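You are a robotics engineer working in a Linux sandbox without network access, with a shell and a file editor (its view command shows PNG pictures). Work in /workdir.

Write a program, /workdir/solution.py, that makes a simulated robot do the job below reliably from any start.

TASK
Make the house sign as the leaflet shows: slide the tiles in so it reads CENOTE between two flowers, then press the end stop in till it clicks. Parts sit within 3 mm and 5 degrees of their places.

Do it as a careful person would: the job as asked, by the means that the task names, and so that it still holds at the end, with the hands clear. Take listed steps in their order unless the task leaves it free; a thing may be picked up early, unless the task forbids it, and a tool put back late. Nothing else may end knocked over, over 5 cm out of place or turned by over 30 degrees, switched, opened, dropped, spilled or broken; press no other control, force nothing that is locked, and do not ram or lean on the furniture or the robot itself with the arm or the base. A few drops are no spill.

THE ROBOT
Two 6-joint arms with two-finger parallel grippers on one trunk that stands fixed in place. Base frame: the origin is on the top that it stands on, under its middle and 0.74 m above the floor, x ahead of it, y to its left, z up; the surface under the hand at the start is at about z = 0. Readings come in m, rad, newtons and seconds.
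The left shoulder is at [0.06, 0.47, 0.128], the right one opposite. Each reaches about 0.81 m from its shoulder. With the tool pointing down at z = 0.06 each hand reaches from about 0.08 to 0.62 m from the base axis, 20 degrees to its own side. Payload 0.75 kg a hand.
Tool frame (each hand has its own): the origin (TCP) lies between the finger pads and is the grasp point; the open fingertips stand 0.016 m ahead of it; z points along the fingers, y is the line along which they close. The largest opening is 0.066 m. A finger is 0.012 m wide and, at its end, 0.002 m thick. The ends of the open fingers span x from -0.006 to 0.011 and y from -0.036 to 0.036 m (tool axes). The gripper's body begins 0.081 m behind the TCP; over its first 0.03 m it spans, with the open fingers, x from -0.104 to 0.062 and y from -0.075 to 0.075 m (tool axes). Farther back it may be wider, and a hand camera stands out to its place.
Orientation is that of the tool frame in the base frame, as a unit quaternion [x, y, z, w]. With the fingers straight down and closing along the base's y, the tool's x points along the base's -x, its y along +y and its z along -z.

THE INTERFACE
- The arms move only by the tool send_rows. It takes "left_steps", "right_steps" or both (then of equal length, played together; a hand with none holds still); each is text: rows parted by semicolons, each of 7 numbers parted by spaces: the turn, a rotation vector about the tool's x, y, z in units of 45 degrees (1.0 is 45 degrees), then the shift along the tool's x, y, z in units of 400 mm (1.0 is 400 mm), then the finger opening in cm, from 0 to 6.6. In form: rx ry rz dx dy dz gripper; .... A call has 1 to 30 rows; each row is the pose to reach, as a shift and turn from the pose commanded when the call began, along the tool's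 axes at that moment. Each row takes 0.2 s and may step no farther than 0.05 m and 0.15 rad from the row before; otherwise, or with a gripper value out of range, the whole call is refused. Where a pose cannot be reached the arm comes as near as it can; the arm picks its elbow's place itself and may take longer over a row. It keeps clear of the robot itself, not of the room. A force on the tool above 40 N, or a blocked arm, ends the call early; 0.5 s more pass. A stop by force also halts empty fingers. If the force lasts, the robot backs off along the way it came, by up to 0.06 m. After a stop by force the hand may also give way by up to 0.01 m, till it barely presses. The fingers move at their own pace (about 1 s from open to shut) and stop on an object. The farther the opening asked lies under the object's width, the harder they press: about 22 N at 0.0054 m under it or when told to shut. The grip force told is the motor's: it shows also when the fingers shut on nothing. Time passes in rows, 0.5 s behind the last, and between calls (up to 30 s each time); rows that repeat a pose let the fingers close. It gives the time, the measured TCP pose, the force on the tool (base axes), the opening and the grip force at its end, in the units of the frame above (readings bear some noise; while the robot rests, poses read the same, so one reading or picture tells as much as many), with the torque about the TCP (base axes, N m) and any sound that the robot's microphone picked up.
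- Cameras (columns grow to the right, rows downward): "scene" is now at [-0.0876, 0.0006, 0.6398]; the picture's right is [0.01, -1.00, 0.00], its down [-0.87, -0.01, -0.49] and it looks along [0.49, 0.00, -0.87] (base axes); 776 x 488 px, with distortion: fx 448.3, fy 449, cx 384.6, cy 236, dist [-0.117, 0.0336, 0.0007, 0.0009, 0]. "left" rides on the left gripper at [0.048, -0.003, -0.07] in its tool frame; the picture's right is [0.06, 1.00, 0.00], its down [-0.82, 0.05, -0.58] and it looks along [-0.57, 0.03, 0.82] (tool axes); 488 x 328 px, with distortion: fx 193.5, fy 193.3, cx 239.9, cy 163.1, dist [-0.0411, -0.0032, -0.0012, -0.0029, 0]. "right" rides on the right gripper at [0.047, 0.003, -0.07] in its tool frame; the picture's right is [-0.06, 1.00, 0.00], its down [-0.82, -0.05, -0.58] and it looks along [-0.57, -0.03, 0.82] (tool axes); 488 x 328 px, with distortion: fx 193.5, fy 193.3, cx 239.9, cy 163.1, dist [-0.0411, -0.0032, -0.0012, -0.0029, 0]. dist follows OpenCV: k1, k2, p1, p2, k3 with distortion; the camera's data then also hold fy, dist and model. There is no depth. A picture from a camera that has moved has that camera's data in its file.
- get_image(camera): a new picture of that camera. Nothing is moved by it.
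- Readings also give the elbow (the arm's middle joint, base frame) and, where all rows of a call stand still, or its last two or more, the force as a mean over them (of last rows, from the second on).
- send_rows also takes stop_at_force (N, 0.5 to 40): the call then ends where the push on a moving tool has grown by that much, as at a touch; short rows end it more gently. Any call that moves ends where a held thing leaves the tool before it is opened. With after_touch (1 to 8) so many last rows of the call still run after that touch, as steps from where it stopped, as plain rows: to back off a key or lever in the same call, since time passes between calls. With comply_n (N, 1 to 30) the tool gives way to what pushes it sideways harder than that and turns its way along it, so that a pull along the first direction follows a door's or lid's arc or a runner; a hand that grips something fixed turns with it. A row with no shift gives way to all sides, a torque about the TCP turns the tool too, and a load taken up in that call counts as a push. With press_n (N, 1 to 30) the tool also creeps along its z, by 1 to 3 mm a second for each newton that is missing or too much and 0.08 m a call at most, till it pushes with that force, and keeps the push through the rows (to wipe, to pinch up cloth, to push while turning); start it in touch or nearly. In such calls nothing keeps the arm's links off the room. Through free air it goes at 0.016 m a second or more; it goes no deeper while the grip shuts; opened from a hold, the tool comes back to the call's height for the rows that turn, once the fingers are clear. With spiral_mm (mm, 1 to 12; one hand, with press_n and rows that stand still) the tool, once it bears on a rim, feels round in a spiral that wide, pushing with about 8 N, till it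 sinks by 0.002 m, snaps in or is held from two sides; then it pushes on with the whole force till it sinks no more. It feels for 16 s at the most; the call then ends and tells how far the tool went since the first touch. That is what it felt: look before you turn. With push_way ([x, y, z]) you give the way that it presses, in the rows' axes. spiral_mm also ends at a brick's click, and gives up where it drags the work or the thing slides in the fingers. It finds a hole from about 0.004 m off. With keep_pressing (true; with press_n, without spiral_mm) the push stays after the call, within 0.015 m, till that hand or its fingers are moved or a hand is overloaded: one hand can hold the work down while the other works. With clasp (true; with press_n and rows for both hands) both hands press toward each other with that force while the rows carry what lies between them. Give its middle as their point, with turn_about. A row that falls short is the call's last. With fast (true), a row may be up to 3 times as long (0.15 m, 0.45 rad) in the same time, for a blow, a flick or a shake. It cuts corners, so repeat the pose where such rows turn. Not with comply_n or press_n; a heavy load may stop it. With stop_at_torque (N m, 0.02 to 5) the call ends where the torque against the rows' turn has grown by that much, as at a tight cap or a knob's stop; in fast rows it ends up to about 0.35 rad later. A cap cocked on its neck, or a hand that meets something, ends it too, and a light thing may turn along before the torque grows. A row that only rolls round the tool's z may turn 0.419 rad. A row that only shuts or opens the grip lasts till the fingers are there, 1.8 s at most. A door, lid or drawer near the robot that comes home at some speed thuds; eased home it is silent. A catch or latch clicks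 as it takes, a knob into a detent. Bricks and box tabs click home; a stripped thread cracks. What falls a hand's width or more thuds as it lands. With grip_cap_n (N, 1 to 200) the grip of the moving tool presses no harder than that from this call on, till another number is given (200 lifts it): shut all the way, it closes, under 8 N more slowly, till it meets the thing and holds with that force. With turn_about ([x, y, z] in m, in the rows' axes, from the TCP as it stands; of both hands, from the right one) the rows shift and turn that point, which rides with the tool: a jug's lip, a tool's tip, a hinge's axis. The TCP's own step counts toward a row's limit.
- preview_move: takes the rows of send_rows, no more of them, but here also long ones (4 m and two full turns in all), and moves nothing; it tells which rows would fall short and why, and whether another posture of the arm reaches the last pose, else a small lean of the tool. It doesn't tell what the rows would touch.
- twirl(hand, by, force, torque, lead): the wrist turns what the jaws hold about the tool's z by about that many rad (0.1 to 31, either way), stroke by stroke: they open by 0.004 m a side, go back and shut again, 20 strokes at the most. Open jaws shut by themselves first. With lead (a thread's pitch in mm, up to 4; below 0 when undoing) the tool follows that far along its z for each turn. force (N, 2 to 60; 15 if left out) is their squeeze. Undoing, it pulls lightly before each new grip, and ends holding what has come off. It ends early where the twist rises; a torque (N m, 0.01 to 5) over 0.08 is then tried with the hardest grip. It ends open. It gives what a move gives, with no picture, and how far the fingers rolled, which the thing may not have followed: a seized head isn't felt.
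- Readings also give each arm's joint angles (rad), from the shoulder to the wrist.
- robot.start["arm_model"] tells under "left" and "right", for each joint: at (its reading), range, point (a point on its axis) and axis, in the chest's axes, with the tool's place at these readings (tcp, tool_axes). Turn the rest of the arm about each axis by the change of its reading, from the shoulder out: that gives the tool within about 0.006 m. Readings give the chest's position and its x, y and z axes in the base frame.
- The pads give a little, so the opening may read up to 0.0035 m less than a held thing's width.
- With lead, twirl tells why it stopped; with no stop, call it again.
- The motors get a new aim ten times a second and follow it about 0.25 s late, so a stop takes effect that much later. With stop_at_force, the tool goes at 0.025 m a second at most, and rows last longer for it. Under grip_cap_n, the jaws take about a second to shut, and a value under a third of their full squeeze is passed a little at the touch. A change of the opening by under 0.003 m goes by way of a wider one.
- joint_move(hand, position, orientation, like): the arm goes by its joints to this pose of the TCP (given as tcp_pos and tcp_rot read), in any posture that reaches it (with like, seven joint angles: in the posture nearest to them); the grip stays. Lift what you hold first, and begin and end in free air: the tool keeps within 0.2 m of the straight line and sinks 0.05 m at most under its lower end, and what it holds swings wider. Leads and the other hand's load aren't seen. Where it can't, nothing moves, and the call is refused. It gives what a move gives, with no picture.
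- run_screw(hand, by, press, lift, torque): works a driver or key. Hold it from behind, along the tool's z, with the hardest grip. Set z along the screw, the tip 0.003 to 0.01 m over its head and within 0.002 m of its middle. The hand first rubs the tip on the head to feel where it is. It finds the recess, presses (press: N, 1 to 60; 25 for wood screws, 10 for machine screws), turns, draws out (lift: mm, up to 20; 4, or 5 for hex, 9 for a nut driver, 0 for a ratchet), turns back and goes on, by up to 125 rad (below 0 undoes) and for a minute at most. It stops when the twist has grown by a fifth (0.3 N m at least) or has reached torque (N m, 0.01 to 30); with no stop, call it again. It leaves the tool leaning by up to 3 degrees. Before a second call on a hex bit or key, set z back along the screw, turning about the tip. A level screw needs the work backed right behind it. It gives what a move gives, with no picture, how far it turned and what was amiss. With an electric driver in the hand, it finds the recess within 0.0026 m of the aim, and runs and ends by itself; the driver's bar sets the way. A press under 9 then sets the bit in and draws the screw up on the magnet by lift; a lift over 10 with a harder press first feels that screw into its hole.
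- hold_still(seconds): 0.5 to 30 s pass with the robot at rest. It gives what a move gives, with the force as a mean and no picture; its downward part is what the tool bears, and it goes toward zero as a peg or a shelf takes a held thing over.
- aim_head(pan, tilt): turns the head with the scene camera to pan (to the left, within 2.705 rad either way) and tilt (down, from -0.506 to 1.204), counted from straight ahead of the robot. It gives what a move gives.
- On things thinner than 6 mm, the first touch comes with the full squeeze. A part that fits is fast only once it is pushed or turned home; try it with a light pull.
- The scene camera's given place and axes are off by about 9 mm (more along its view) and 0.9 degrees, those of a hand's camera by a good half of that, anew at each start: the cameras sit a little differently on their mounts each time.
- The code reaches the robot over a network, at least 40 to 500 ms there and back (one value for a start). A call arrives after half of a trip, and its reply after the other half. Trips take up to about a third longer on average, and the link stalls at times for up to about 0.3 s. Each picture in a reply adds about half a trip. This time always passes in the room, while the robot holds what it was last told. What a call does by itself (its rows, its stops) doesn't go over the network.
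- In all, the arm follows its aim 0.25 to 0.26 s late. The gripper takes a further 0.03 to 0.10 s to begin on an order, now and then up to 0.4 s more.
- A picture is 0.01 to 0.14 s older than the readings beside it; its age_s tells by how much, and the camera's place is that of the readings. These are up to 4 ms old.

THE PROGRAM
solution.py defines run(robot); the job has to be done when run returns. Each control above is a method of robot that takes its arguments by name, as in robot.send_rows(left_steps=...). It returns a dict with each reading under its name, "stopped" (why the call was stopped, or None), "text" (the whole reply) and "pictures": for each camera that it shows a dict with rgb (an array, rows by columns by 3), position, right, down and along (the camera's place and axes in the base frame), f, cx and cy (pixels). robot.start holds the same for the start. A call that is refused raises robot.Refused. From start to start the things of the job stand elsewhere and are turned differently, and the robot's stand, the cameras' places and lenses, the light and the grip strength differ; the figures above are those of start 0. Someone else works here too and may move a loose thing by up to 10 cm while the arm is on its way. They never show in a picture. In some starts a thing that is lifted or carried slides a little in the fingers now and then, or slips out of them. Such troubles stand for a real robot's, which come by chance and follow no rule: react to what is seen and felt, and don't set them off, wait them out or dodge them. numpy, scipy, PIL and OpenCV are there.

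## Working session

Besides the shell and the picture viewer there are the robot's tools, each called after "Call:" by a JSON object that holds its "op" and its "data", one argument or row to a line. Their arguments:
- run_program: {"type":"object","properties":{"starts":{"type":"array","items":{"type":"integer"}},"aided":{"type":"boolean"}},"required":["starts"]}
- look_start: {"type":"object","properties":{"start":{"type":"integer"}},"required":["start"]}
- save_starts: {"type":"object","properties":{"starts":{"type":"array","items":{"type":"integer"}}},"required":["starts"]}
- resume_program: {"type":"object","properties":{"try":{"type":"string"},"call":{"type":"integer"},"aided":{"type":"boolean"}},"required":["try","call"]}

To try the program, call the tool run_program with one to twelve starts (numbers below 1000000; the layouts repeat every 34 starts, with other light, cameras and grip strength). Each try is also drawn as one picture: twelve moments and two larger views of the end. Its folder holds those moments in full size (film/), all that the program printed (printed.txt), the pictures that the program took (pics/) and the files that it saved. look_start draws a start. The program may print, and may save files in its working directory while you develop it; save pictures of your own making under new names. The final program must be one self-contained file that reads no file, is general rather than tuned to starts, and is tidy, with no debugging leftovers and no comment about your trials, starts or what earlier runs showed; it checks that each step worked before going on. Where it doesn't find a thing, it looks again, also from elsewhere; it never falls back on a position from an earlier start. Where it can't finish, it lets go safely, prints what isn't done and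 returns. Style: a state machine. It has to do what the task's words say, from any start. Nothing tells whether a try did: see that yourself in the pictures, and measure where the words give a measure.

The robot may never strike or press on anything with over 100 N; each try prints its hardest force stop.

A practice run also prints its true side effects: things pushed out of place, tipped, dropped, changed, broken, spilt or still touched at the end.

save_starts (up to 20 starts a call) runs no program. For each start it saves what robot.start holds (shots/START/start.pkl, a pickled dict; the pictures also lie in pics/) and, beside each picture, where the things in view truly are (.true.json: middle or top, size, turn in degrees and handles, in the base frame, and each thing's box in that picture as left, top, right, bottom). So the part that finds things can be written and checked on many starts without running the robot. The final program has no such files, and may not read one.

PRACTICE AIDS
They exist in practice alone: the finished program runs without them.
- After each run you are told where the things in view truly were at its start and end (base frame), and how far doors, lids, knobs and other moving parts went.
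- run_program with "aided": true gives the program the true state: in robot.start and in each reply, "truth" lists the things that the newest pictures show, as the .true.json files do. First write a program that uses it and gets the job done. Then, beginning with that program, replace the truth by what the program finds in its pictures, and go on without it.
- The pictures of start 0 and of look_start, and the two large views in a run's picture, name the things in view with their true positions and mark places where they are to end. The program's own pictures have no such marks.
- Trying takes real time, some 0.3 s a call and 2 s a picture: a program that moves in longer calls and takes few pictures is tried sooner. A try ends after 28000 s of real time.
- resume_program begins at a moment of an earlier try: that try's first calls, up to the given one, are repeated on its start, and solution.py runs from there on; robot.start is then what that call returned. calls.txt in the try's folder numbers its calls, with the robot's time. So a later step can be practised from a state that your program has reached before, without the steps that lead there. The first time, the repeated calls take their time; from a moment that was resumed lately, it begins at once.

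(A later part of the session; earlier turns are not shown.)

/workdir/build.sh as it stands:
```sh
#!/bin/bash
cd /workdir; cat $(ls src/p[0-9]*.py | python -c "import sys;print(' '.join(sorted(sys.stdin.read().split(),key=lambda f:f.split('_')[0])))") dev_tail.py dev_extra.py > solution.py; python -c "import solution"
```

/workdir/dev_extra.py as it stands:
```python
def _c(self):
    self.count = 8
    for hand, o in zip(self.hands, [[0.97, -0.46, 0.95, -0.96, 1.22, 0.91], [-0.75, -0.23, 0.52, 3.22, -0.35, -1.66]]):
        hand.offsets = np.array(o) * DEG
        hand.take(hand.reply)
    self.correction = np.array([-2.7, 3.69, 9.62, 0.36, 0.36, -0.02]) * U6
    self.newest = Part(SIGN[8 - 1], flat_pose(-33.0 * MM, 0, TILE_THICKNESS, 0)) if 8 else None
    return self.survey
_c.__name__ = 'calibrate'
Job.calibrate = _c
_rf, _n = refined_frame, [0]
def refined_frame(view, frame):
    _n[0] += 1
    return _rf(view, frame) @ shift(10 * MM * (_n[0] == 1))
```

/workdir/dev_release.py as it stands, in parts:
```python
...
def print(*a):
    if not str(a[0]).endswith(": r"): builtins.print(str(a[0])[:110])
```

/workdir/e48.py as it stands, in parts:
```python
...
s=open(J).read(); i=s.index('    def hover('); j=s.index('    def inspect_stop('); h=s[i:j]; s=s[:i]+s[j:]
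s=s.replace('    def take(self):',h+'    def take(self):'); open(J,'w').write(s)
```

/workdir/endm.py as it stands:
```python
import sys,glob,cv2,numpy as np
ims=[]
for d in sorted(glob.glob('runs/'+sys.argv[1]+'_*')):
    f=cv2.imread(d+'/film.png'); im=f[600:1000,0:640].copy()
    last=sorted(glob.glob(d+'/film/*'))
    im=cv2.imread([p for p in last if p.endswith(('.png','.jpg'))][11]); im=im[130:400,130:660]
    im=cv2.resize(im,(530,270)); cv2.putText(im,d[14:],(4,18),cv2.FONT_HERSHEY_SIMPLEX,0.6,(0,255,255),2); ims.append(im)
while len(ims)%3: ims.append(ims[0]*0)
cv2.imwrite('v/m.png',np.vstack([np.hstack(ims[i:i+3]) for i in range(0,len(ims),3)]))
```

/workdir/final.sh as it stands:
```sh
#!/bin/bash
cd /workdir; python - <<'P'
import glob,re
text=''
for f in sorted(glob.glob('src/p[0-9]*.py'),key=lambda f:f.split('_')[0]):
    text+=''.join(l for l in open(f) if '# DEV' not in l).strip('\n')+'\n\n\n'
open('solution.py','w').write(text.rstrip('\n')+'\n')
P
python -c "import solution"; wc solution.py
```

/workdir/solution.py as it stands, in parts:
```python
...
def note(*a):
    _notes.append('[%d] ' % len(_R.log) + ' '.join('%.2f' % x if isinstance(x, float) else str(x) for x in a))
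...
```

Call:
{"op": "resume_program", "data": {
  "try": "036_start40840",
  "call": 351,
  "aided": true
}}

```text
start 40840: the program ran to its end; ended at 795 s after 75 calls; force stops 0; side effects: none; picture: runs/037_start40840/film.png
truly, at the start (base frame, m): iron sign frame middle [0.22, -0.093, 0.01], turned -104.0 degrees; flower tile middle [0.408, -0.169, 0.016], turned -94.0 degrees; letter tile middle [0.405, 0.07, 0.016], turned -90.0 degrees; letter tile middle [0.405, -0.33, 0.016], turned 90.0 degrees; letter tile middle [0.273, 0.237, 0.004], turned -84.0 degrees; letter tile middle [0.41, -0.088, 0.016], turned -92.0 degrees; letter tile middle [0.407, 0.136, 0.016], turned 91.0 degrees; letter tile middle [0.405, -0.01, 0.016], turned -90.0 degrees; flower tile middle [0.405, -0.25, 0.016], turned -90.0 degrees; end stop middle [0.25, -0.38, 0.017], turned -90.0 degrees; leaflet middle [0.586, -0.02, 0.133], turned -92.0 degrees
truly, at the end (base frame, m): iron sign frame middle [0.221, -0.092, 0.01], turned -104.0 degrees; flower tile middle [0.256, 0.103, 0.014], turned -104.0 degrees; letter tile middle [0.244, 0.056, 0.014], turned -104.0 degrees; letter tile middle [0.233, 0.01, 0.014], turned -104.0 degrees; letter tile middle [0.222, -0.037, 0.014], turned -104.0 degrees; letter tile middle [0.21, -0.083, 0.014], turned -104.0 degrees; letter tile middle [0.199, -0.13, 0.014], turned -104.0 degrees; letter tile middle [0.187, -0.177, 0.014], turned -104.0 degrees; flower tile middle [0.176, -0.223, 0.014], turned -104.0 degrees; end stop middle [0.167, -0.255, 0.015], turned -104.0 degrees
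Done: the sign reads CENOTE between two flowers and the end stop has clicked home.
```

```bash
cd /workdir && d=$(ls -d runs/03[7-9]_start40840 | tail -1); echo $d; grep -v "in line\|stage\|frame {\|^$\|held stop\|landmark" $d/notes.txt | cut -c1-160 | sed -n 8,70p
```

```text
runs/037_start40840
[17] == choose 8 None 701.40
[17] == inspect_stop 8 None 701.40
[19] stop [ 248.12 -378.59   18.94   -0.03    0.19  -88.77] [-0. -0.  1.] [-0.3   2.51 -0.08]
[19] == fetch_stop 8 right 717.80
[19] plan stop 0.34 right 0 0.00 1 [ 164.49 -254.06   20.1    -0.     -0.   -103.2 ]
[21] again 0.9803919 [ 0.01  0.11 -0.09 -0.29 -0.02 -0.5 ]
[26] grasp miss [-0.08 -0.09 -0.86] -3.00
[27] gripped 13.60 26.10
[29] held 0.99029756 [ 0.34  0.79 -0.71 -0.11  0.01  0.29]
[29] == insert_stop 8 right 733.20
[31] held 0.99278194 [0. 0. 0. 0. 0. 0.]
[33] held 0.9826293 [0. 0. 0. 0. 0. 0.]
[33] refined [ 9.63  0.1   0.05  0.    0.   -0.01]
[34] above [-0.15 -0.33 10.11 -0.05 -0.15  0.18]
[36] down [-0.81  0.87  5.12  0.17  0.55 -0.13]
[40] == check_stop 8 right 748.00
[43] check 0.9658014 [ 8.31  2.38  0.62 -0.04  0.11  0.07] False
[43] == fetch_stop 8 right 750.20
[43] plan stop 0.28 right 0 0.00 1 [ 164.66 -253.79   19.59   -0.     -0.   -103.54]
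[45] again 0.9711345 [-0.23  0.16 -0.07 -0.05  0.03  0.83]
[50] grasp miss [ 0.35 -0.04  0.68] -2.50
[51] gripped 13.10 28.00
[53] held 0.9894089 [0. 0. 0. 0. 0. 0.]
[53] == insert_stop 8 right 764.40
[55] held 0.99246275 [0. 0. 0. 0. 0. 0.]
[57] held 0.9908495 [0. 0. 0. 0. 0. 0.]
[57] refined [-0.06  0.14  0.01  0.    0.    0.02]
[58] above [ 0.09  0.18 11.04  0.06 -0.05  0.18]
[60] down [ 0.83  0.58  1.8   0.15 -0.19  0.2 ]
[63] == check_stop 8 right 777.20
[67] check 0.97856075 [ 0.38  2.65  0.87 -0.13  1.07  1.97] False
[67] == press_stop 8 right 780.50
[70] TEXT None ['heard: snap']
[70] pressed 0.00 0.22 [-1.69 -1.11 18.23] [0.5, 2.5, 3.3] True
[71] == check_stop 8 right 788.50
[74] check 0.9566238 [ 0.61  1.66  1.18 -0.1  -0.11  0.81] True
[74] == restore_frame 8 right 791.00
[74] == finish 8 right 791.00
[75] == report 8 right 794.60
```

```bash
cd /workdir && sed -i 's/@ shift(10 \* MM \* (_n\[0\] == 1))/@ shift(12 * MM * (_n[0] == 1), 0, -3 * MM * (_n[0] == 1))/' dev_extra.py && tail -2 dev_extra.py && ./build.sh
```

```text
    _n[0] += 1
    return _rf(view, frame) @ shift(12 * MM * (_n[0] == 1), 0, -3 * MM * (_n[0] == 1))
```

Call:
{"op": "resume_program", "data": {
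  "try": "036_start40840",
  "call": 351,
  "aided": true
}}

```text
start 40840: the program ran to its end; ended at 855 s after 87 calls; force stops 0; side effects: none; picture: runs/038_start40840/film.png
truly, at the start (base frame, m): iron sign frame middle [0.22, -0.093, 0.01], turned -104.0 degrees; flower tile middle [0.408, -0.169, 0.016], turned -94.0 degrees; letter tile middle [0.405, 0.07, 0.016], turned -90.0 degrees; letter tile middle [0.405, -0.33, 0.016], turned 90.0 degrees; letter tile middle [0.273, 0.237, 0.004], turned -84.0 degrees; letter tile middle [0.41, -0.088, 0.016], turned -92.0 degrees; letter tile middle [0.407, 0.136, 0.016], turned 91.0 degrees; letter tile middle [0.405, -0.01, 0.016], turned -90.0 degrees; flower tile middle [0.405, -0.25, 0.016], turned -90.0 degrees; end stop middle [0.25, -0.38, 0.017], turned -90.0 degrees; leaflet middle [0.586, -0.02, 0.133], turned -92.0 degrees
truly, at the end (base frame, m): iron sign frame middle [0.221, -0.092, 0.01], turned -104.0 degrees; flower tile middle [0.256, 0.103, 0.014], turned -104.0 degrees; letter tile middle [0.244, 0.056, 0.014], turned -104.0 degrees; letter tile middle [0.233, 0.01, 0.014], turned -104.0 degrees; letter tile middle [0.222, -0.037, 0.014], turned -104.0 degrees; letter tile middle [0.21, -0.083, 0.014], turned -104.0 degrees; letter tile middle [0.199, -0.13, 0.014], turned -104.0 degrees; letter tile middle [0.187, -0.177, 0.014], turned -104.0 degrees; flower tile middle [0.176, -0.223, 0.014], turned -104.0 degrees; end stop middle [0.167, -0.255, 0.015], turned 76.0 degrees
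insert_stop: the end stop's tongue does not find the slot
Done: the sign reads CENOTE between two flowers and the end stop has clicked home.
```

```bash
cd /workdir && d=$(ls -d runs/03[7-9]_start40840 | tail -1); echo $d; grep -v "in line\|stage\|frame {\|^$\|held stop\|landmark" $d/notes.txt | cut -c1-160 | sed -n 17,70p
```

```text
runs/038_start40840
[30] == insert_stop 8 right 734.80
[32] held 0.9933029 [0. 0. 0. 0. 0. 0.]
[34] held 0.98172843 [0. 0. 0. 0. 0. 0.]
[34] refined [12.09  0.2  -2.72  0.    0.    0.06]
[38] above [ 0.06  0.18 10.97  0.06 -0.04  0.1 ]
[39] down [-1.63  0.37  7.12  0.07  0.29  0.16]
[40] TEXT None ['the right tool went since the first touch: [-0.0006, -0.0006, -0.0006]']
[40] felt [-1.43  0.26  6.46  1.09  1.82 -0.93]
[40] TROUBLE the end stop's tongue does not find the slot
[40] == recover 8 right 765.40
[48] == survey 8 right 777.50
[50] survey 8 [ 164.48 -253.96   11.16   -0.     -0.   -103.25] 
end stop [ 248.61 -380.03   19.      0.27    0.27  -88.15]
[50] == choose 8 right 780.80
[50] == inspect_stop 8 right 780.80
[52] stop [ 248.57 -378.61   18.94   -0.01    0.27  -89.04] [-0. -0.  1.] [-0.03  1.42 -0.07]
[52] == fetch_stop 8 right 797.10
[52] plan stop 0.70 right 0 0.00 2 [ 164.48 -253.96   20.16    0.      0.     76.75]
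[54] again 0.9825472 [-0.34  0.11 -0.09 -0.17  0.29 -0.32]
[59] grasp miss [-0.81  0.02 -0.6 ] 0.90
[60] gripped 13.30 27.50
[62] held 0.99124706 [ 0.3   0.83 -0.13 -6.17  0.02  0.02]
[62] == insert_stop 8 right 812.70
[65] held 0.9899135 [0. 0. 0. 0. 0. 0.]
[67] held 0.99002796 [0. 0. 0. 0. 0. 0.]
[67] refined [ 0.05 -0.24  0.04  0.    0.   -0.05]
[69] above [-0.1  -0.46 10.36 -0.11 -0.08  0.12]
[71] down [-0.42 -1.05  1.81 -0.15 -0.11  0.15]
[74] == check_stop 8 right 832.30
[78] check 0.9745021 [ 0.55 -1.87  0.85  0.2   0.14  0.02] False
[78] == press_stop 8 right 835.90
[81] pressed 0.00 1.41 [ 1.13 -0.32 19.42] [-3.6, -4.8, -2.1] False
[82] TEXT None ['heard: snap']
[82] pressed 3.00 0.03 [ 0.8  -0.23 18.04] [-4.1, -7.8, 11.7] True
[83] == check_stop 8 right 845.50
[86] check 0.9616772 [ 0.4  -1.61  1.38  0.17  0.18  0.61] True
[86] == restore_frame 8 right 848.00
[86] == finish 8 right 848.00
[87] == report 8 right 854.80
```

```bash
cd /workdir && : > dev_extra.py && ./final.sh && cp solution.py final_v5.py && rm -rf src_bak_038 && cp -r src src_bak_038 && diff final_v4.py solution.py; grep -c "DEV\|note(\|pickle\|truth" solution.py; md5sum solution.py
```

```text
 1957 12403 97845 solution.py
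1309c1309
<             if np.linalg.norm(step_between(expected, stop)[3:]) > 4.5 * DEG:
---
>             if np.linalg.norm(step_between(expected, stop)[3:]) > 6 * DEG:
1844a1845,1846
>             if not self.clicked() and hand.tool[2, 3] > above_seat(5 * MM)[2, 3]:
>                 raise Trouble("the end stop's tongue does not find the slot")
0
0b841e271baf740f148cde4b576c604d  solution.py
```

Call:
{"op": "run_program", "data": {
  "starts": [81680,82701,83722,84743,85764,86785,87806,88827,89848,90869,91890,92911]
}}

```text
start 81680: the program ran to its end; ended at 644 s after 347 calls; force stops 0; side effects: none; picture: runs/039_start81680/film.png
truly, at the start (base frame, m): iron sign frame middle [0.224, -0.12, 0.01], turned -78.0 degrees; flower tile middle [0.405, -0.22, 0.016], turned -90.0 degrees; letter tile middle [0.405, 0.02, 0.016], turned -90.0 degrees; letter tile middle [0.364, -0.43, 0.015], turned 89.0 degrees; letter tile middle [0.287, 0.268, 0.004], turned -81.0 degrees; letter tile middle [0.403, -0.13, 0.016], turned -93.0 degrees; letter tile middle [0.405, 0.1, 0.016], turned 90.0 degrees; letter tile middle [0.405, -0.06, 0.016], turned -90.0 degrees; flower tile middle [0.405, -0.3, 0.016], turned -90.0 degrees; end stop middle [0.25, -0.43, 0.017], turned -90.0 degrees; leaflet middle [0.574, -0.073, 0.133], turned -92.0 degrees
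truly, at the end (base frame, m): iron sign frame middle [0.224, -0.12, 0.01], turned -78.0 degrees; flower tile middle [0.169, 0.071, 0.014], turned -78.0 degrees; letter tile middle [0.18, 0.024, 0.014], turned -78.0 degrees; letter tile middle [0.232, -0.21, 0.014], turned -78.0 degrees; letter tile middle [0.201, -0.069, 0.014], turned -78.0 degrees; letter tile middle [0.212, -0.116, 0.014], turned -78.0 degrees; letter tile middle [0.222, -0.163, 0.014], turned -78.0 degrees; letter tile middle [0.19, -0.022, 0.014], turned -78.0 degrees; flower tile middle [0.242, -0.257, 0.014], turned -78.0 degrees; end stop middle [0.249, -0.289, 0.015], turned -78.0 degrees
Done: the sign reads CENOTE between two flowers and the end stop has clicked home.

start 82701: the program ran to its end; ended at 765 s after 389 calls; force stops 0; side effects: none; picture: runs/039_start82701/film.png
truly, at the start (base frame, m): iron sign frame middle [0.201, -0.057, 0.01], turned -77.0 degrees; flower tile middle [0.461, -0.179, 0.016], turned -87.0 degrees; letter tile middle [0.453, 0.058, 0.016], turned -90.0 degrees; letter tile middle [0.458, -0.325, 0.016], turned 92.0 degrees; letter tile middle [0.456, 0.22, 0.016], turned -87.0 degrees; letter tile middle [0.455, -0.085, 0.016], turned -79.0 degrees; letter tile middle [0.387, 0.129, 0.011], turned 85.0 degrees; letter tile middle [0.455, -0.01, 0.016], turned -90.0 degrees; flower tile middle [0.455, -0.25, 0.016], turned -90.0 degrees; end stop middle [0.3, -0.38, 0.017], turned -90.0 degrees; leaflet middle [0.649, -0.105, 0.133], turned -92.0 degrees
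truly, at the end (base frame, m): iron sign frame middle [0.201, -0.057, 0.01], turned -77.0 degrees; flower tile middle [0.145, 0.134, 0.014], turned -77.0 degrees; letter tile middle [0.156, 0.087, 0.014], turned -77.0 degrees; letter tile middle [0.166, 0.04, 0.014], turned -77.0 degrees; letter tile middle [0.177, -0.006, 0.014], turned -77.0 degrees; letter tile middle [0.188, -0.053, 0.014], turned -77.0 degrees; letter tile middle [0.199, -0.1, 0.014], turned -77.0 degrees; letter tile middle [0.209, -0.147, 0.014], turned -77.0 degrees; flower tile middle [0.22, -0.194, 0.014], turned -77.0 degrees; end stop middle [0.227, -0.226, 0.015], turned -77.0 degrees
lay_tile: stopped in row 12 (right hand): the held thing left the tool; the commanded pose is now the measured one
Done: the sign reads CENOTE between two flowers and the end stop has clicked home.

start 83722: the program ran to its end; ended at 670 s after 323 calls; force stops 0; side effects: none; picture: runs/039_start83722/film.png
truly, at the start (base frame, m): iron sign frame middle [0.209, -0.109, 0.01], turned 112.0 degrees; flower tile middle [0.455, -0.17, 0.016], turned -90.0 degrees; letter tile middle [0.455, 0.07, 0.016], turned -90.0 degrees; letter tile middle [0.458, -0.329, 0.016], turned 88.0 degrees; letter tile middle [0.455, 0.23, 0.016], turned -90.0 degrees; letter tile middle [0.455, -0.09, 0.016], turned -90.0 degrees; letter tile middle [0.454, 0.147, 0.016], turned 98.0 degrees; letter tile middle [0.456, -0.025, 0.016], turned -89.0 degrees; flower tile middle [0.454, -0.251, 0.016], turned -97.0 degrees; end stop middle [0.37, -0.447, 0.013], turned 60.0 degrees; leaflet middle [0.618, 0.004, 0.133], turned -90.0 degrees
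truly, at the end (base frame, m): iron sign frame middle [0.209, -0.109, 0.01], turned 112.0 degrees; flower tile middle [0.168, 0.023, 0.014], turned 112.0 degrees; letter tile middle [0.277, -0.243, 0.014], turned 112.0 degrees; letter tile middle [0.259, -0.199, 0.014], turned 112.0 degrees; letter tile middle [0.241, -0.154, 0.014], turned 112.0 degrees; letter tile middle [0.223, -0.11, 0.014], turned 112.0 degrees; letter tile middle [0.205, -0.066, 0.014], turned 112.0 degrees; letter tile middle [0.186, -0.021, 0.014], turned 112.0 degrees; flower tile middle [0.295, -0.288, 0.014], turned 112.0 degrees; end stop middle [0.156, 0.054, 0.015], turned 113.0 degrees
Done: the sign reads CENOTE between two flowers and the end stop has clicked home.

start 84743: the program ran to its end; ended at 895 s after 457 calls; force stops 0; side effects: none; picture: runs/039_start84743/film.png
truly, at the start (base frame, m): iron sign frame middle [0.235, -0.177, 0.01], turned 100.0 degrees; flower tile middle [0.405, -0.27, 0.016], turned -90.0 degrees; letter tile middle [0.409, -0.034, 0.016], turned -89.0 degrees; letter tile middle [0.408, -0.424, 0.016], turned 87.0 degrees; letter tile middle [0.276, 0.176, 0.004], turned -71.0 degrees; letter tile middle [0.412, -0.185, 0.016], turned -88.0 degrees; letter tile middle [0.41, 0.072, 0.016], turned 89.0 degrees; letter tile middle [0.405, -0.11, 0.016], turned -90.0 degrees; flower tile middle [0.404, -0.336, 0.016], turned -87.0 degrees; end stop middle [0.341, -0.49, 0.013], turned 105.0 degrees; leaflet middle [0.628, -0.106, 0.133], turned -87.0 degrees
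truly, at the end (base frame, m): iron sign frame middle [0.234, -0.177, 0.01], turned 100.0 degrees; flower tile middle [0.223, -0.039, 0.014], turned 100.0 degrees; letter tile middle [0.271, -0.323, 0.014], turned 100.0 degrees; letter tile middle [0.263, -0.276, 0.014], turned 100.0 degrees; letter tile middle [0.254, -0.229, 0.014], turned 100.0 degrees; letter tile middle [0.246, -0.181, 0.014], turned 100.0 degrees; letter tile middle [0.238, -0.134, 0.014], turned 100.0 degrees; letter tile middle [0.23, -0.087, 0.014], turned 100.0 degrees; flower tile middle [0.279, -0.371, 0.014], turned 100.0 degrees; end stop middle [0.217, -0.007, 0.015], turned 99.0 degrees
lay_tile: stopped in row 16 (right hand): the held thing left the tool; the commanded pose is now the measured one
lay_tile: the tile does not lie flat in the mouth
lay_tile: the tile does not lie flat in the mouth
lay_tile: the tile does not lie flat in the mouth
lay_tile: the tile does not lie flat in the mouth
Done: the sign reads CENOTE between two flowers and the end stop has clicked home.

start 85764: the program ran to its end; ended at 712 s after 379 calls; force stops 0; side effects: none; picture: runs/039_start85764/film.png
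truly, at the start (base frame, m): iron sign frame middle [0.158, -0.099, 0.01], turned -88.0 degrees; flower tile middle [0.404, -0.225, 0.016], turned -87.0 degrees; letter tile middle [0.403, 0.022, 0.016], turned -93.0 degrees; letter tile middle [0.403, -0.383, 0.016], turned 93.0 degrees; letter tile middle [0.31, 0.257, 0.004], turned -61.0 degrees; letter tile middle [0.406, -0.137, 0.016], turned -92.0 degrees; letter tile middle [0.402, 0.132, 0.016], turned 92.0 degrees; letter tile middle [0.409, -0.07, 0.016], turned -93.0 degrees; flower tile middle [0.406, -0.305, 0.016], turned -89.0 degrees; end stop middle [0.296, -0.334, 0.013], turned 40.0 degrees; leaflet middle [0.593, -0.175, 0.133], turned -88.0 degrees
truly, at the end (base frame, m): iron sign frame middle [0.158, -0.099, 0.01], turned -88.0 degrees; flower tile middle [0.139, 0.099, 0.014], turned -88.0 degrees; letter tile middle [0.141, 0.051, 0.014], turned -88.0 degrees; letter tile middle [0.149, -0.189, 0.014], turned -88.0 degrees; letter tile middle [0.145, -0.045, 0.014], turned -88.0 degrees; letter tile middle [0.146, -0.093, 0.014], turned -88.0 degrees; letter tile middle [0.147, -0.141, 0.014], turned -88.0 degrees; letter tile middle [0.143, 0.003, 0.014], turned -88.0 degrees; flower tile middle [0.15, -0.237, 0.014], turned -88.0 degrees; end stop middle [0.151, -0.271, 0.015], turned 92.0 degrees
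Done: the sign reads CENOTE between two flowers and the end stop has clicked home.

start 86785: the program ran to its end; ended at 834 s after 434 calls; force stops 0; side effects: none; picture: runs/039_start86785/film.png
truly, at the start (base frame, m): iron sign frame middle [0.168, -0.013, 0.01], turned -101.0 degrees; flower tile middle [0.358, -0.131, 0.016], turned -86.0 degrees; letter tile middle [0.353, 0.119, 0.016], turned -89.0 degrees; letter tile middle [0.355, -0.28, 0.016], turned 90.0 degrees; letter tile middle [0.251, 0.327, 0.004], turned -105.0 degrees; letter tile middle [0.357, -0.057, 0.016], turned -95.0 degrees; letter tile middle [0.356, 0.206, 0.016], turned 93.0 degrees; letter tile middle [0.351, 0.039, 0.016], turned -85.0 degrees; flower tile middle [0.358, -0.208, 0.016], turned -89.0 degrees; end stop middle [0.324, -0.359, 0.007], turned -108.0 degrees; leaflet middle [0.554, 0.107, 0.133], turned -92.0 degrees
truly, at the end (base frame, m): iron sign frame middle [0.168, -0.013, 0.01], turned -101.0 degrees; flower tile middle [0.192, 0.184, 0.014], turned -101.0 degrees; letter tile middle [0.183, 0.137, 0.014], turned -101.0 degrees; letter tile middle [0.175, 0.09, 0.014], turned -101.0 degrees; letter tile middle [0.166, 0.043, 0.014], turned -101.0 degrees; letter tile middle [0.157, -0.004, 0.014], turned -101.0 degrees; letter tile middle [0.149, -0.052, 0.014], turned -101.0 degrees; letter tile middle [0.14, -0.099, 0.014], turned -101.0 degrees; flower tile middle [0.131, -0.146, 0.014], turned -101.0 degrees; end stop middle [0.125, -0.179, 0.015], turned 79.0 degrees
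insert_stop: stopped in row 8 (right hand): the held thing left the tool; the commanded pose is now the measured one
Done: the sign reads CENOTE between two flowers and the end stop has clicked home.

start 87806: the program ran to its end; ended at 784 s after 413 calls; force stops 0; side effects: none; picture: runs/039_start87806/film.png
truly, at the start (base frame, m): iron sign frame middle [0.17, -0.061, 0.01], turned 100.0 degrees; flower tile middle [0.394, -0.178, 0.012], turned -86.0 degrees; letter tile middle [0.457, 0.072, 0.016], turned -88.0 degrees; letter tile middle [0.4, -0.324, 0.013], turned 93.0 degrees; letter tile middle [0.347, 0.276, 0.004], turned -106.0 degrees; letter tile middle [0.453, -0.077, 0.016], turned -86.0 degrees; letter tile middle [0.448, 0.143, 0.016], turned 89.0 degrees; letter tile middle [0.447, 0.0, 0.016], turned -88.0 degrees; flower tile middle [0.367, -0.245, 0.004], turned -92.0 degrees; end stop middle [0.3, -0.38, 0.017], turned -90.0 degrees; leaflet middle [0.645, -0.097, 0.133], turned -96.0 degrees
truly, at the end (base frame, m): iron sign frame middle [0.17, -0.061, 0.01], turned 100.0 degrees; flower tile middle [0.159, 0.077, 0.014], turned 100.0 degrees; letter tile middle [0.209, -0.207, 0.014], turned 100.0 degrees; letter tile middle [0.166, 0.029, 0.014], turned 100.0 degrees; letter tile middle [0.192, -0.113, 0.014], turned 100.0 degrees; letter tile middle [0.183, -0.065, 0.014], turned 100.0 degrees; letter tile middle [0.175, -0.018, 0.014], turned 100.0 degrees; letter tile middle [0.2, -0.16, 0.014], turned 100.0 degrees; flower tile middle [0.217, -0.254, 0.014], turned 100.0 degrees; end stop middle [0.152, 0.109, 0.015], turned 100.0 degrees
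lay_tile: stopped in row 9 (left hand): the held thing left the tool; the commanded pose is now the measured one
Done: the sign reads CENOTE between two flowers and the end stop has clicked home.

start 88827: the program ran to its end; ended at 796 s after 425 calls; force stops 0; side effects: none; picture: runs/039_start88827/film.png
truly, at the start (base frame, m): iron sign frame middle [0.183, -0.05, 0.01], turned 98.0 degrees; flower tile middle [0.448, -0.168, 0.016], turned -93.0 degrees; letter tile middle [0.451, 0.077, 0.016], turned -90.0 degrees; letter tile middle [0.453, -0.331, 0.016], turned 91.0 degrees; letter tile middle [0.4, 0.223, 0.013], turned -97.0 degrees; letter tile middle [0.455, -0.09, 0.016], turned -90.0 degrees; letter tile middle [0.461, 0.142, 0.016], turned 89.0 degrees; letter tile middle [0.433, -0.002, 0.015], turned -87.0 degrees; flower tile middle [0.415, -0.253, 0.015], turned -89.0 degrees; end stop middle [0.3, -0.38, 0.017], turned -90.0 degrees; leaflet middle [0.666, -0.087, 0.133], turned -95.0 degrees
truly, at the end (base frame, m): iron sign frame middle [0.183, -0.05, 0.01], turned 98.0 degrees; flower tile middle [0.223, -0.244, 0.014], turned 98.0 degrees; letter tile middle [0.216, -0.197, 0.014], turned 98.0 degrees; letter tile middle [0.209, -0.149, 0.014], turned 98.0 degrees; letter tile middle [0.203, -0.101, 0.014], turned 98.0 degrees; letter tile middle [0.197, -0.054, 0.014], turned 98.0 degrees; letter tile middle [0.19, -0.006, 0.014], turned 98.0 degrees; letter tile middle [0.183, 0.041, 0.014], turned 98.0 degrees; flower tile middle [0.177, 0.089, 0.014], turned 98.0 degrees; end stop middle [0.171, 0.121, 0.015], turned 98.0 degrees
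lay_tile: the tile does not lie flat in the mouth
Done: the sign reads CENOTE between two flowers and the end stop has clicked home.

start 89848: the program ran to its end; ended at 765 s after 381 calls; force stops 0; side effects: none; picture: runs/039_start89848/film.png
truly, at the start (base frame, m): iron sign frame middle [0.217, 0.004, 0.01], turned -68.0 degrees; flower tile middle [0.432, -0.162, 0.015], turned -89.0 degrees; letter tile middle [0.455, 0.07, 0.016], turned -90.0 degrees; letter tile middle [0.455, -0.33, 0.016], turned 90.0 degrees; letter tile middle [0.404, 0.304, 0.004], turned -55.0 degrees; letter tile middle [0.455, -0.09, 0.016], turned -90.0 degrees; letter tile middle [0.459, 0.173, 0.016], turned 93.0 degrees; letter tile middle [0.45, -0.019, 0.016], turned -93.0 degrees; flower tile middle [0.452, -0.245, 0.016], turned -94.0 degrees; end stop middle [0.323, -0.312, 0.013], turned -95.0 degrees; leaflet middle [0.624, -0.119, 0.133], turned -91.0 degrees
truly, at the end (base frame, m): iron sign frame middle [0.217, 0.008, 0.01], turned -68.0 degrees; flower tile middle [0.258, -0.126, 0.014], turned -68.0 degrees; letter tile middle [0.149, 0.142, 0.014], turned -68.0 degrees; letter tile middle [0.167, 0.097, 0.014], turned -68.0 degrees; letter tile middle [0.185, 0.053, 0.014], turned -68.0 degrees; letter tile middle [0.203, 0.009, 0.014], turned -68.0 degrees; letter tile middle [0.222, -0.036, 0.014], turned -68.0 degrees; letter tile middle [0.24, -0.08, 0.014], turned -68.0 degrees; flower tile middle [0.131, 0.186, 0.014], turned -68.0 degrees; end stop middle [0.27, -0.155, 0.015], turned -67.0 degrees
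Done: the sign reads CENOTE between two flowers and the end stop has clicked home.

start 90869: the program ran to its end; ended at 756 s after 413 calls; force stops 0; side effects: none; picture: runs/039_start90869/film.png
truly, at the start (base frame, m): iron sign frame middle [0.213, 0.1, 0.01], turned -78.0 degrees; flower tile middle [0.41, -0.073, 0.016], turned -92.0 degrees; letter tile middle [0.411, 0.166, 0.016], turned -88.0 degrees; letter tile middle [0.428, -0.217, 0.015], turned 92.0 degrees; letter tile middle [0.321, 0.405, 0.004], turned -67.0 degrees; letter tile middle [0.411, 0.014, 0.016], turned -92.0 degrees; letter tile middle [0.427, 0.267, 0.015], turned 91.0 degrees; letter tile middle [0.41, 0.095, 0.016], turned -86.0 degrees; flower tile middle [0.413, -0.151, 0.016], turned -90.0 degrees; end stop middle [0.25, -0.28, 0.017], turned -90.0 degrees; leaflet middle [0.595, 0.128, 0.133], turned -88.0 degrees
truly, at the end (base frame, m): iron sign frame middle [0.213, 0.1, 0.01], turned -78.0 degrees; flower tile middle [0.231, -0.037, 0.014], turned -78.0 degrees; letter tile middle [0.169, 0.244, 0.014], turned -78.0 degrees; letter tile middle [0.179, 0.197, 0.014], turned -78.0 degrees; letter tile middle [0.189, 0.15, 0.014], turned -78.0 degrees; letter tile middle [0.2, 0.104, 0.014], turned -78.0 degrees; letter tile middle [0.211, 0.057, 0.014], turned -78.0 degrees; letter tile middle [0.221, 0.01, 0.014], turned -78.0 degrees; flower tile middle [0.159, 0.291, 0.014], turned -78.0 degrees; end stop middle [0.238, -0.07, 0.015], turned -78.0 degrees
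lay_tile: stopped in row 26 (right hand): the held thing left the tool; the commanded pose is now the measured one
fetch_tile: tile N is not where it was
Done: the sign reads CENOTE between two flowers and the end stop has clicked home.

start 91890: the program ran to its end; ended at 858 s after 410 calls; force stops 0; side effects: none; picture: runs/039_start91890/film.png
truly, at the start (base frame, m): iron sign frame middle [0.187, -0.08, 0.01], turned -103.0 degrees; flower tile middle [0.397, -0.163, 0.012], turned -84.0 degrees; letter tile middle [0.454, 0.06, 0.016], turned -95.0 degrees; letter tile middle [0.516, -0.328, 0.012], turned 76.0 degrees; letter tile middle [0.341, 0.292, 0.004], turned -123.0 degrees; letter tile middle [0.455, -0.09, 0.016], turned -90.0 degrees; letter tile middle [0.477, 0.17, 0.015], turned 93.0 degrees; letter tile middle [0.457, -0.021, 0.016], turned -87.0 degrees; flower tile middle [0.459, -0.233, 0.016], turned -92.0 degrees; end stop middle [0.349, -0.412, 0.007], turned -55.0 degrees; leaflet middle [0.659, 0.083, 0.133], turned -88.0 degrees
truly, at the end (base frame, m): iron sign frame middle [0.187, -0.08, 0.01], turned -103.0 degrees; flower tile middle [0.144, -0.211, 0.014], turned -103.0 degrees; letter tile middle [0.208, 0.07, 0.014], turned -103.0 degrees; letter tile middle [0.198, 0.023, 0.014], turned -103.0 degrees; letter tile middle [0.188, -0.024, 0.014], turned -103.0 degrees; letter tile middle [0.177, -0.071, 0.014], turned -103.0 degrees; letter tile middle [0.166, -0.118, 0.014], turned -103.0 degrees; letter tile middle [0.155, -0.164, 0.014], turned -103.0 degrees; flower tile middle [0.219, 0.116, 0.014], turned -103.0 degrees; end stop middle [0.137, -0.244, 0.015], turned 76.0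 degrees
fetch_tile: the fingers do not hold the part
Done: the sign reads CENOTE between two flowers and the end stop has clicked home.

start 92911: the program ran to its end; ended at 924 s after 396 calls; force stops 1, the hardest at 40 N; side effects: none; picture: runs/039_start92911/film.png
truly, at the start (base frame, m): iron sign frame middle [0.149, -0.034, 0.01], turned -96.0 degrees; flower tile middle [0.309, -0.228, 0.016], turned -94.0 degrees; letter tile middle [0.306, 0.008, 0.016], turned -96.0 degrees; letter tile middle [0.309, -0.412, 0.016], turned 82.0 degrees; letter tile middle [0.209, 0.263, 0.004], turned -74.0 degrees; letter tile middle [0.305, -0.147, 0.016], turned -86.0 degrees; letter tile middle [0.303, 0.146, 0.016], turned 84.0 degrees; letter tile middle [0.313, -0.071, 0.016], turned -91.0 degrees; flower tile middle [0.309, -0.297, 0.016], turned -87.0 degrees; end stop middle [0.194, -0.332, 0.013], turned 30.0 degrees; leaflet middle [0.493, -0.05, 0.133], turned -88.0 degrees
truly, at the end (base frame, m): iron sign frame middle [0.136, -0.039, 0.01], turned -95.0 degrees; flower tile middle [0.142, 0.159, 0.014], turned -95.0 degrees; letter tile middle [0.137, 0.112, 0.014], turned -95.0 degrees; letter tile middle [0.133, 0.064, 0.014], turned -95.0 degrees; letter tile middle [0.129, 0.016, 0.014], turned -95.0 degrees; letter tile middle [0.125, -0.032, 0.014], turned -95.0 degrees; letter tile middle [0.12, -0.08, 0.014], turned -95.0 degrees; letter tile middle [0.116, -0.127, 0.014], turned -95.0 degrees; flower tile middle [0.111, -0.175, 0.014], turned -95.0 degrees; end stop middle [0.108, -0.208, 0.015], turned 85.0 degrees
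pass_tile: stopped in row 9 (left hand): the held thing left the tool; the commanded pose is now the measured one
pass_tile: stopped in row 17 (left hand): the held thing left the tool; the commanded pose is now the measured one
lay_tile: stopped in row 6 (right hand): the force on the tool passed its limit at 40 N (the readings are from after the stop); the commanded pose is now the measured one
Done: the sign reads CENOTE between two flowers and the end stop has clicked home.
```

```bash
cd /workdir && md5sum solution.py final_v5.py && python3 endm.py 039 && python3 - <<'EOF'
import numpy as np
D={81680:[(224,-120,-78),(169,71),(180,24),(232,-210),(201,-69),(212,-116),(222,-163),(190,-22),(242,-257),(249,-289)],
82701:[(201,-57,-77),(145,134),(156,87),(166,40),(177,-6),(188,-53),(199,-100),(209,-147),(220,-194),(227,-226)],
83722:[(209,-109,112),(168,23),(277,-243),(259,-199),(241,-154),(223,-110),(205,-66),(186,-21),(295,-288),(156,54)],
84743:[(234,-177,100),(223,-39),(271,-323),(263,-276),(254,-229),(246,-181),(238,-134),(230,-87),(279,-371),(217,-7)],
85764:[(158,-99,-88),(139,99),(141,51),(149,-189),(145,-45),(146,-93),(147,-141),(143,3),(150,-237),(151,-271)],
86785:[(168,-13,-101),(192,184),(183,137),(175,90),(166,43),(157,-4),(149,-52),(140,-99),(131,-146),(125,-179)],
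87806:[(170,-61,100),(159,77),(209,-207),(166,29),(192,-113),(183,-65),(175,-18),(200,-160),(217,-254),(152,109)],
88827:[(183,-50,98),(223,-244),(216,-197),(209,-149),(203,-101),(197,-54),(190,-6),(183,41),(177,89),(171,121)],
89848:[(217,8,-68),(258,-126),(149,142),(167,97),(185,53),(203,9),(222,-36),(240,-80),(131,186),(270,-155)],
90869:[(213,100,-78),(231,-37),(169,244),(179,197),(189,150),(200,104),(211,57),(221,10),(159,291),(238,-70)],
91890:[(187,-80,-103),(144,-211),(208,70),(198,23),(188,-24),(177,-71),(166,-118),(155,-164),(219,116),(137,-244)],
92911:[(136,-39,-95),(142,159),(137,112),(133,64),(129,16),(125,-32),(120,-80),(116,-127),(111,-175),(108,-208)]}
for k,v in D.items():
    x,y,a=v[0]; a=np.radians(a); p=(np.array(v[1:])-(x,y))@np.array([[np.cos(a),-np.sin(a)],[np.sin(a),np.cos(a)]])
    t=p[:8][np.argsort(p[:8,0])]; s=p[8]
    print(k,'worst along %.1f'%abs(t[:,0]-s[0]+33+48*np.arange(7,-1,-1)).max(),'worst across (from frame middle) %.1f'%abs(t[:,1]+12.3).max(),'stop',s.round(1))
EOF
grep -v "send_rows$\|get_image$" runs/039_start92911/calls.txt | tr '\n' ';'; echo; ls runs/039_start92911/pics | grep scene.png | tr '\n' ' '; echo; ls runs/039_start84743/pics | grep scene.png | tr '\n' ' '
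```

```text
0b841e271baf740f148cde4b576c604d  solution.py
0b841e271baf740f148cde4b576c604d  final_v5.py
81680 worst along 0.5 worst across (from frame middle) 1.8 stop [170.5 -10.7]
82701 worst along 0.6 worst across (from frame middle) 0.8 stop [170.5 -12.7]
83722 worst along 0.6 worst across (from frame middle) 0.9 stop [171.  -11.9]
84743 worst along 0.6 worst across (from frame middle) 1.7 stop [170.4 -12.8]
85764 worst along 1.2 worst across (from frame middle) 1.2 stop [171.7 -13. ]
86785 worst along 0.9 worst across (from frame middle) 1.7 stop [171.2 -10.5]
87806 worst along 0.6 worst across (from frame middle) 0.8 stop [170.5 -11.8]
88827 worst along 0.7 worst across (from frame middle) 1.1 stop [171.  -11.9]
89848 worst along 1.6 worst across (from frame middle) 0.8 stop [171.  -11.9]
90869 worst along 1.1 worst across (from frame middle) 1.4 stop [171.5 -10.9]
91890 worst along 1.0 worst across (from frame middle) 1.0 stop [171.  -11.8]
92911 worst along 0.4 worst across (from frame middle) 1.0 stop [170.8 -13.2]
1 0.9 s joint_move;8 13.1 s joint_move;15 26.0 s aim_head;120 277.0 s joint_move;220 493.9 s joint_move;233 537.7 s joint_move;244 567.5 s joint_move;261 616.6 s joint_move;392 915.4 s joint_move;
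000_scene.png 020_scene.png 048_scene.png 150_scene.png 260_scene.png 285_scene.png 311_scene.png 411_scene.png 
000_scene.png 020_scene.png 048_scene.png 209_scene.png 267_scene.png 297_scene.png 328_scene.png 358_scene.png 467_scene.png 
```

View /workdir/v/m.png

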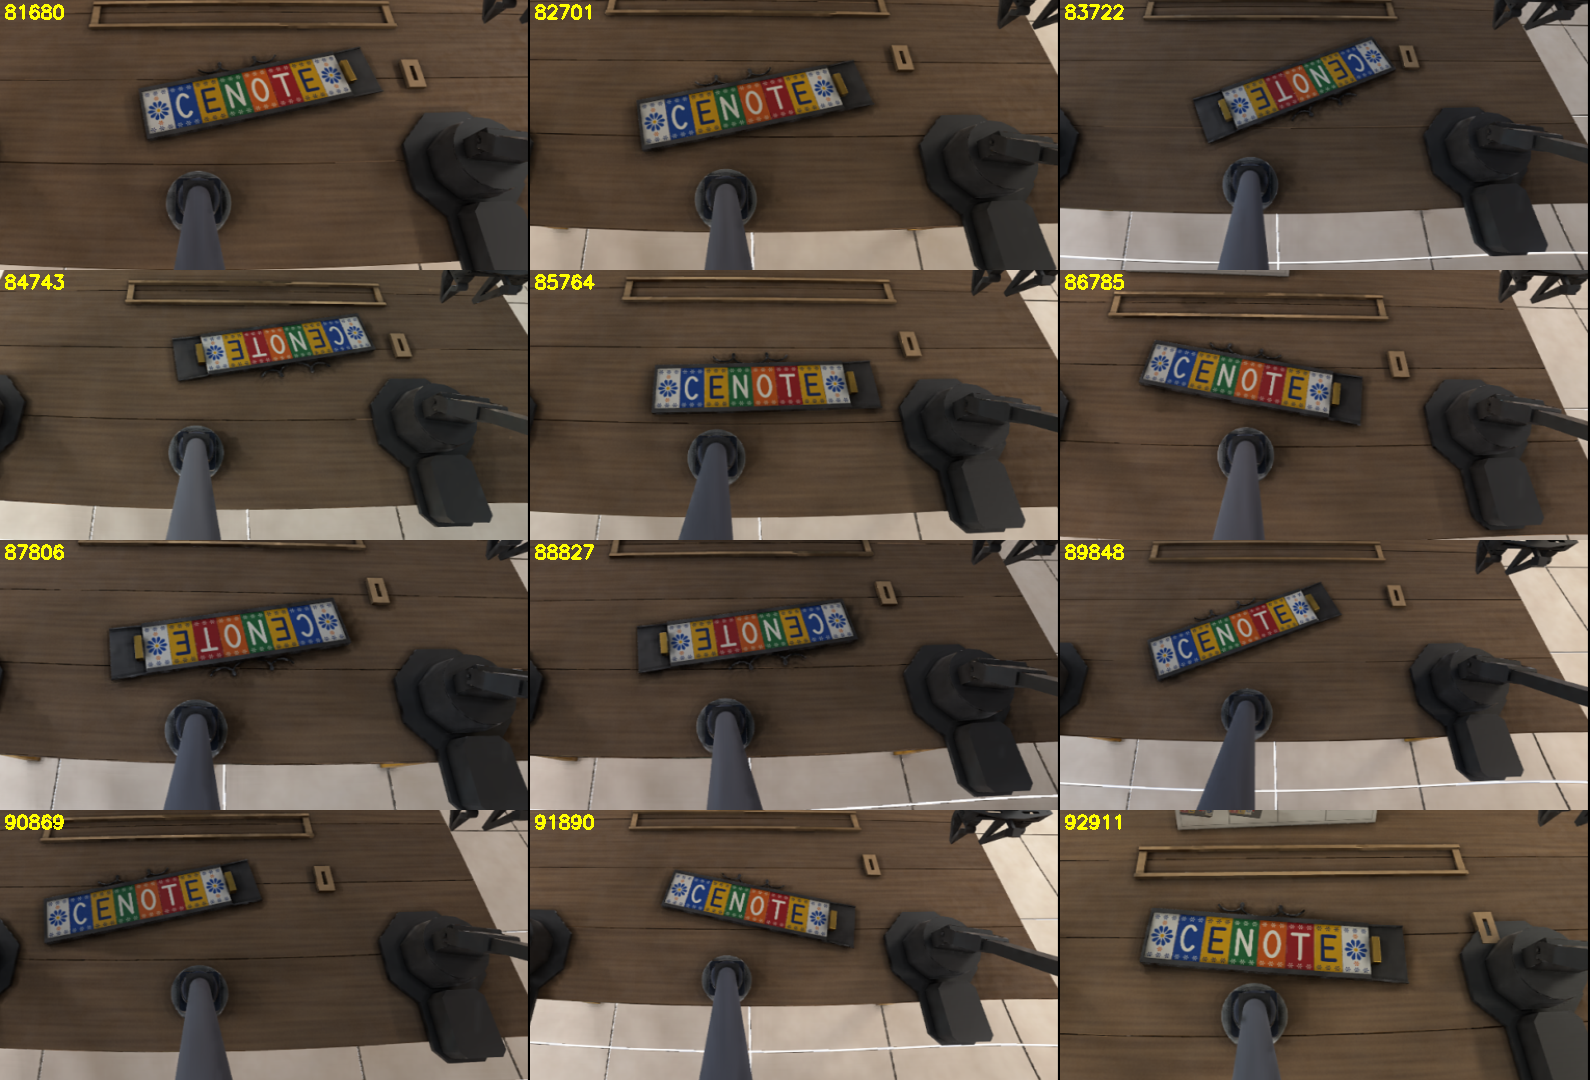

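```bash
cd /workdir && md5sum solution.py final_v5.py && wc -l solution.py && grep -n -i -E "truth|open\(|imwrite|pickle|debug|start [0-9]|run [0-9]" solution.py | head; ls runs | tail -14; cat runs/039_start92911/printed.txt | head -80
```

```text
0b841e271baf740f148cde4b576c604d  solution.py
0b841e271baf740f148cde4b576c604d  final_v5.py
1957 solution.py
037_start40840
038_start40840
039_start81680
039_start82701
039_start83722
039_start84743
039_start85764
039_start86785
039_start87806
039_start88827
039_start89848
039_start90869
039_start91890
039_start92911
pass_tile: stopped in row 9 (left hand): the held thing left the tool; the commanded pose is now the measured one
pass_tile: stopped in row 17 (left hand): the held thing left the tool; the commanded pose is now the measured one
lay_tile: stopped in row 6 (right hand): the force on the tool passed its limit at 40 N (the readings are from after the stop); the commanded pose is now the measured one
Done: the sign reads CENOTE between two flowers and the end stop has clicked home.
```

```bash
cd /workdir && sed -n 236,268p runs/039_start92911/calls.txt | cut -c1-260; ls runs/039_start92911 runs/039_start92911/pics | head -120; cat mont.py
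```

```text
236 548.9 s send_rows
237 550.7 s send_rows
238 553.2 s send_rows
239 555.4 s send_rows
240 557.3 s send_rows
241 559.1 s send_rows
242 564.8 s send_rows
243 566.3 s send_rows
244 567.5 s joint_move
245 572.4 s send_rows
246 572.8 s get_image
247 594.5 s send_rows
248 594.9 s get_image
249 597.1 s send_rows
250 599.0 s send_rows
251 600.9 s send_rows
252 602.8 s send_rows
253 604.7 s send_rows
254 606.6 s send_rows
255 607.7 s send_rows
256 608.8 s send_rows
257 610.7 s send_rows
258 612.0 s send_rows
259 614.0 s send_rows
260 615.5 s send_rows
261 616.6 s joint_move
262 619.5 s send_rows
263 621.4 s send_rows
264 623.4 s send_rows
265 625.2 s send_rows
266 626.3 s send_rows
267 627.6 s send_rows
268 628.8 s send_rows
runs/039_start92911:
calls.txt
film
film.png
pics
printed.txt
solution.py

runs/039_start92911/pics:
000_left.json
000_left.png
000_right.json
000_right.png
000_scene.json
000_scene.png
005_right.json
005_right.png
007_right.json
007_right.png
014_left.json
014_left.png
016_left.json
016_left.png
020_scene.json
020_scene.png
023_left.json
023_left.png
025_left.json
025_left.png
028_left.json
028_left.png
031_left.json
031_left.png
036_right.json
036_right.png
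038_right.json
038_right.png
041_right.json
041_right.png
044_right.json
044_right.png
048_scene.json
048_scene.png
051_right.json
051_right.png
061_right.json
061_right.png
063_right.json
063_right.png
070_right.json
070_right.png
078_right.json
078_right.png
080_right.json
080_right.png
090_right.json
090_right.png
092_right.json
092_right.png
099_right.json
099_right.png
106_right.json
106_right.png
108_right.json
108_right.png
119_right.json
119_right.png
121_right.json
121_right.png
125_right.json
125_right.png
132_right.json
132_right.png
137_left.json
137_left.png
150_scene.json
150_scene.png
153_left.json
153_left.png
161_left.json
161_left.png
164_left.json
164_left.png
171_left.json
171_left.png
178_right.json
178_right.png
191_right.json
191_right.png
193_right.json
193_right.png
201_right.json
201_right.png
210_right.json
210_right.png
213_right.json
213_right.png
226_right.json
226_right.png
228_right.json
228_right.png
236_right.json
236_right.png
242_right.json
242_right.png
246_left.json
246_left.png
260_scene.json
260_scene.png
262_right.json
262_right.png
285_scene.json
285_scene.png
287_right.json
287_right.png
311_scene.json
311_scene.png
313_right.json
313_right.png
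328_right.json
import sys, cv2, numpy as np
run=sys.argv[1]; names=sys.argv[2].split(','); cols=int(sys.argv[3]) if len(sys.argv)>3 else 3
ims=[]
for n in names:
    im=cv2.imread(f'runs/{run}/pics/{n}.png'); im=cv2.resize(im,(488,328))
    cv2.putText(im,n,(4,16),cv2.FONT_HERSHEY_SIMPLEX,0.55,(0,255,255),2); ims.append(im)
while len(ims)%cols: ims.append(np.zeros_like(ims[0]))
cv2.imwrite('v/m.png',np.vstack([np.hstack(ims[i:i+cols]) for i in range(0,len(ims),cols)]))
```

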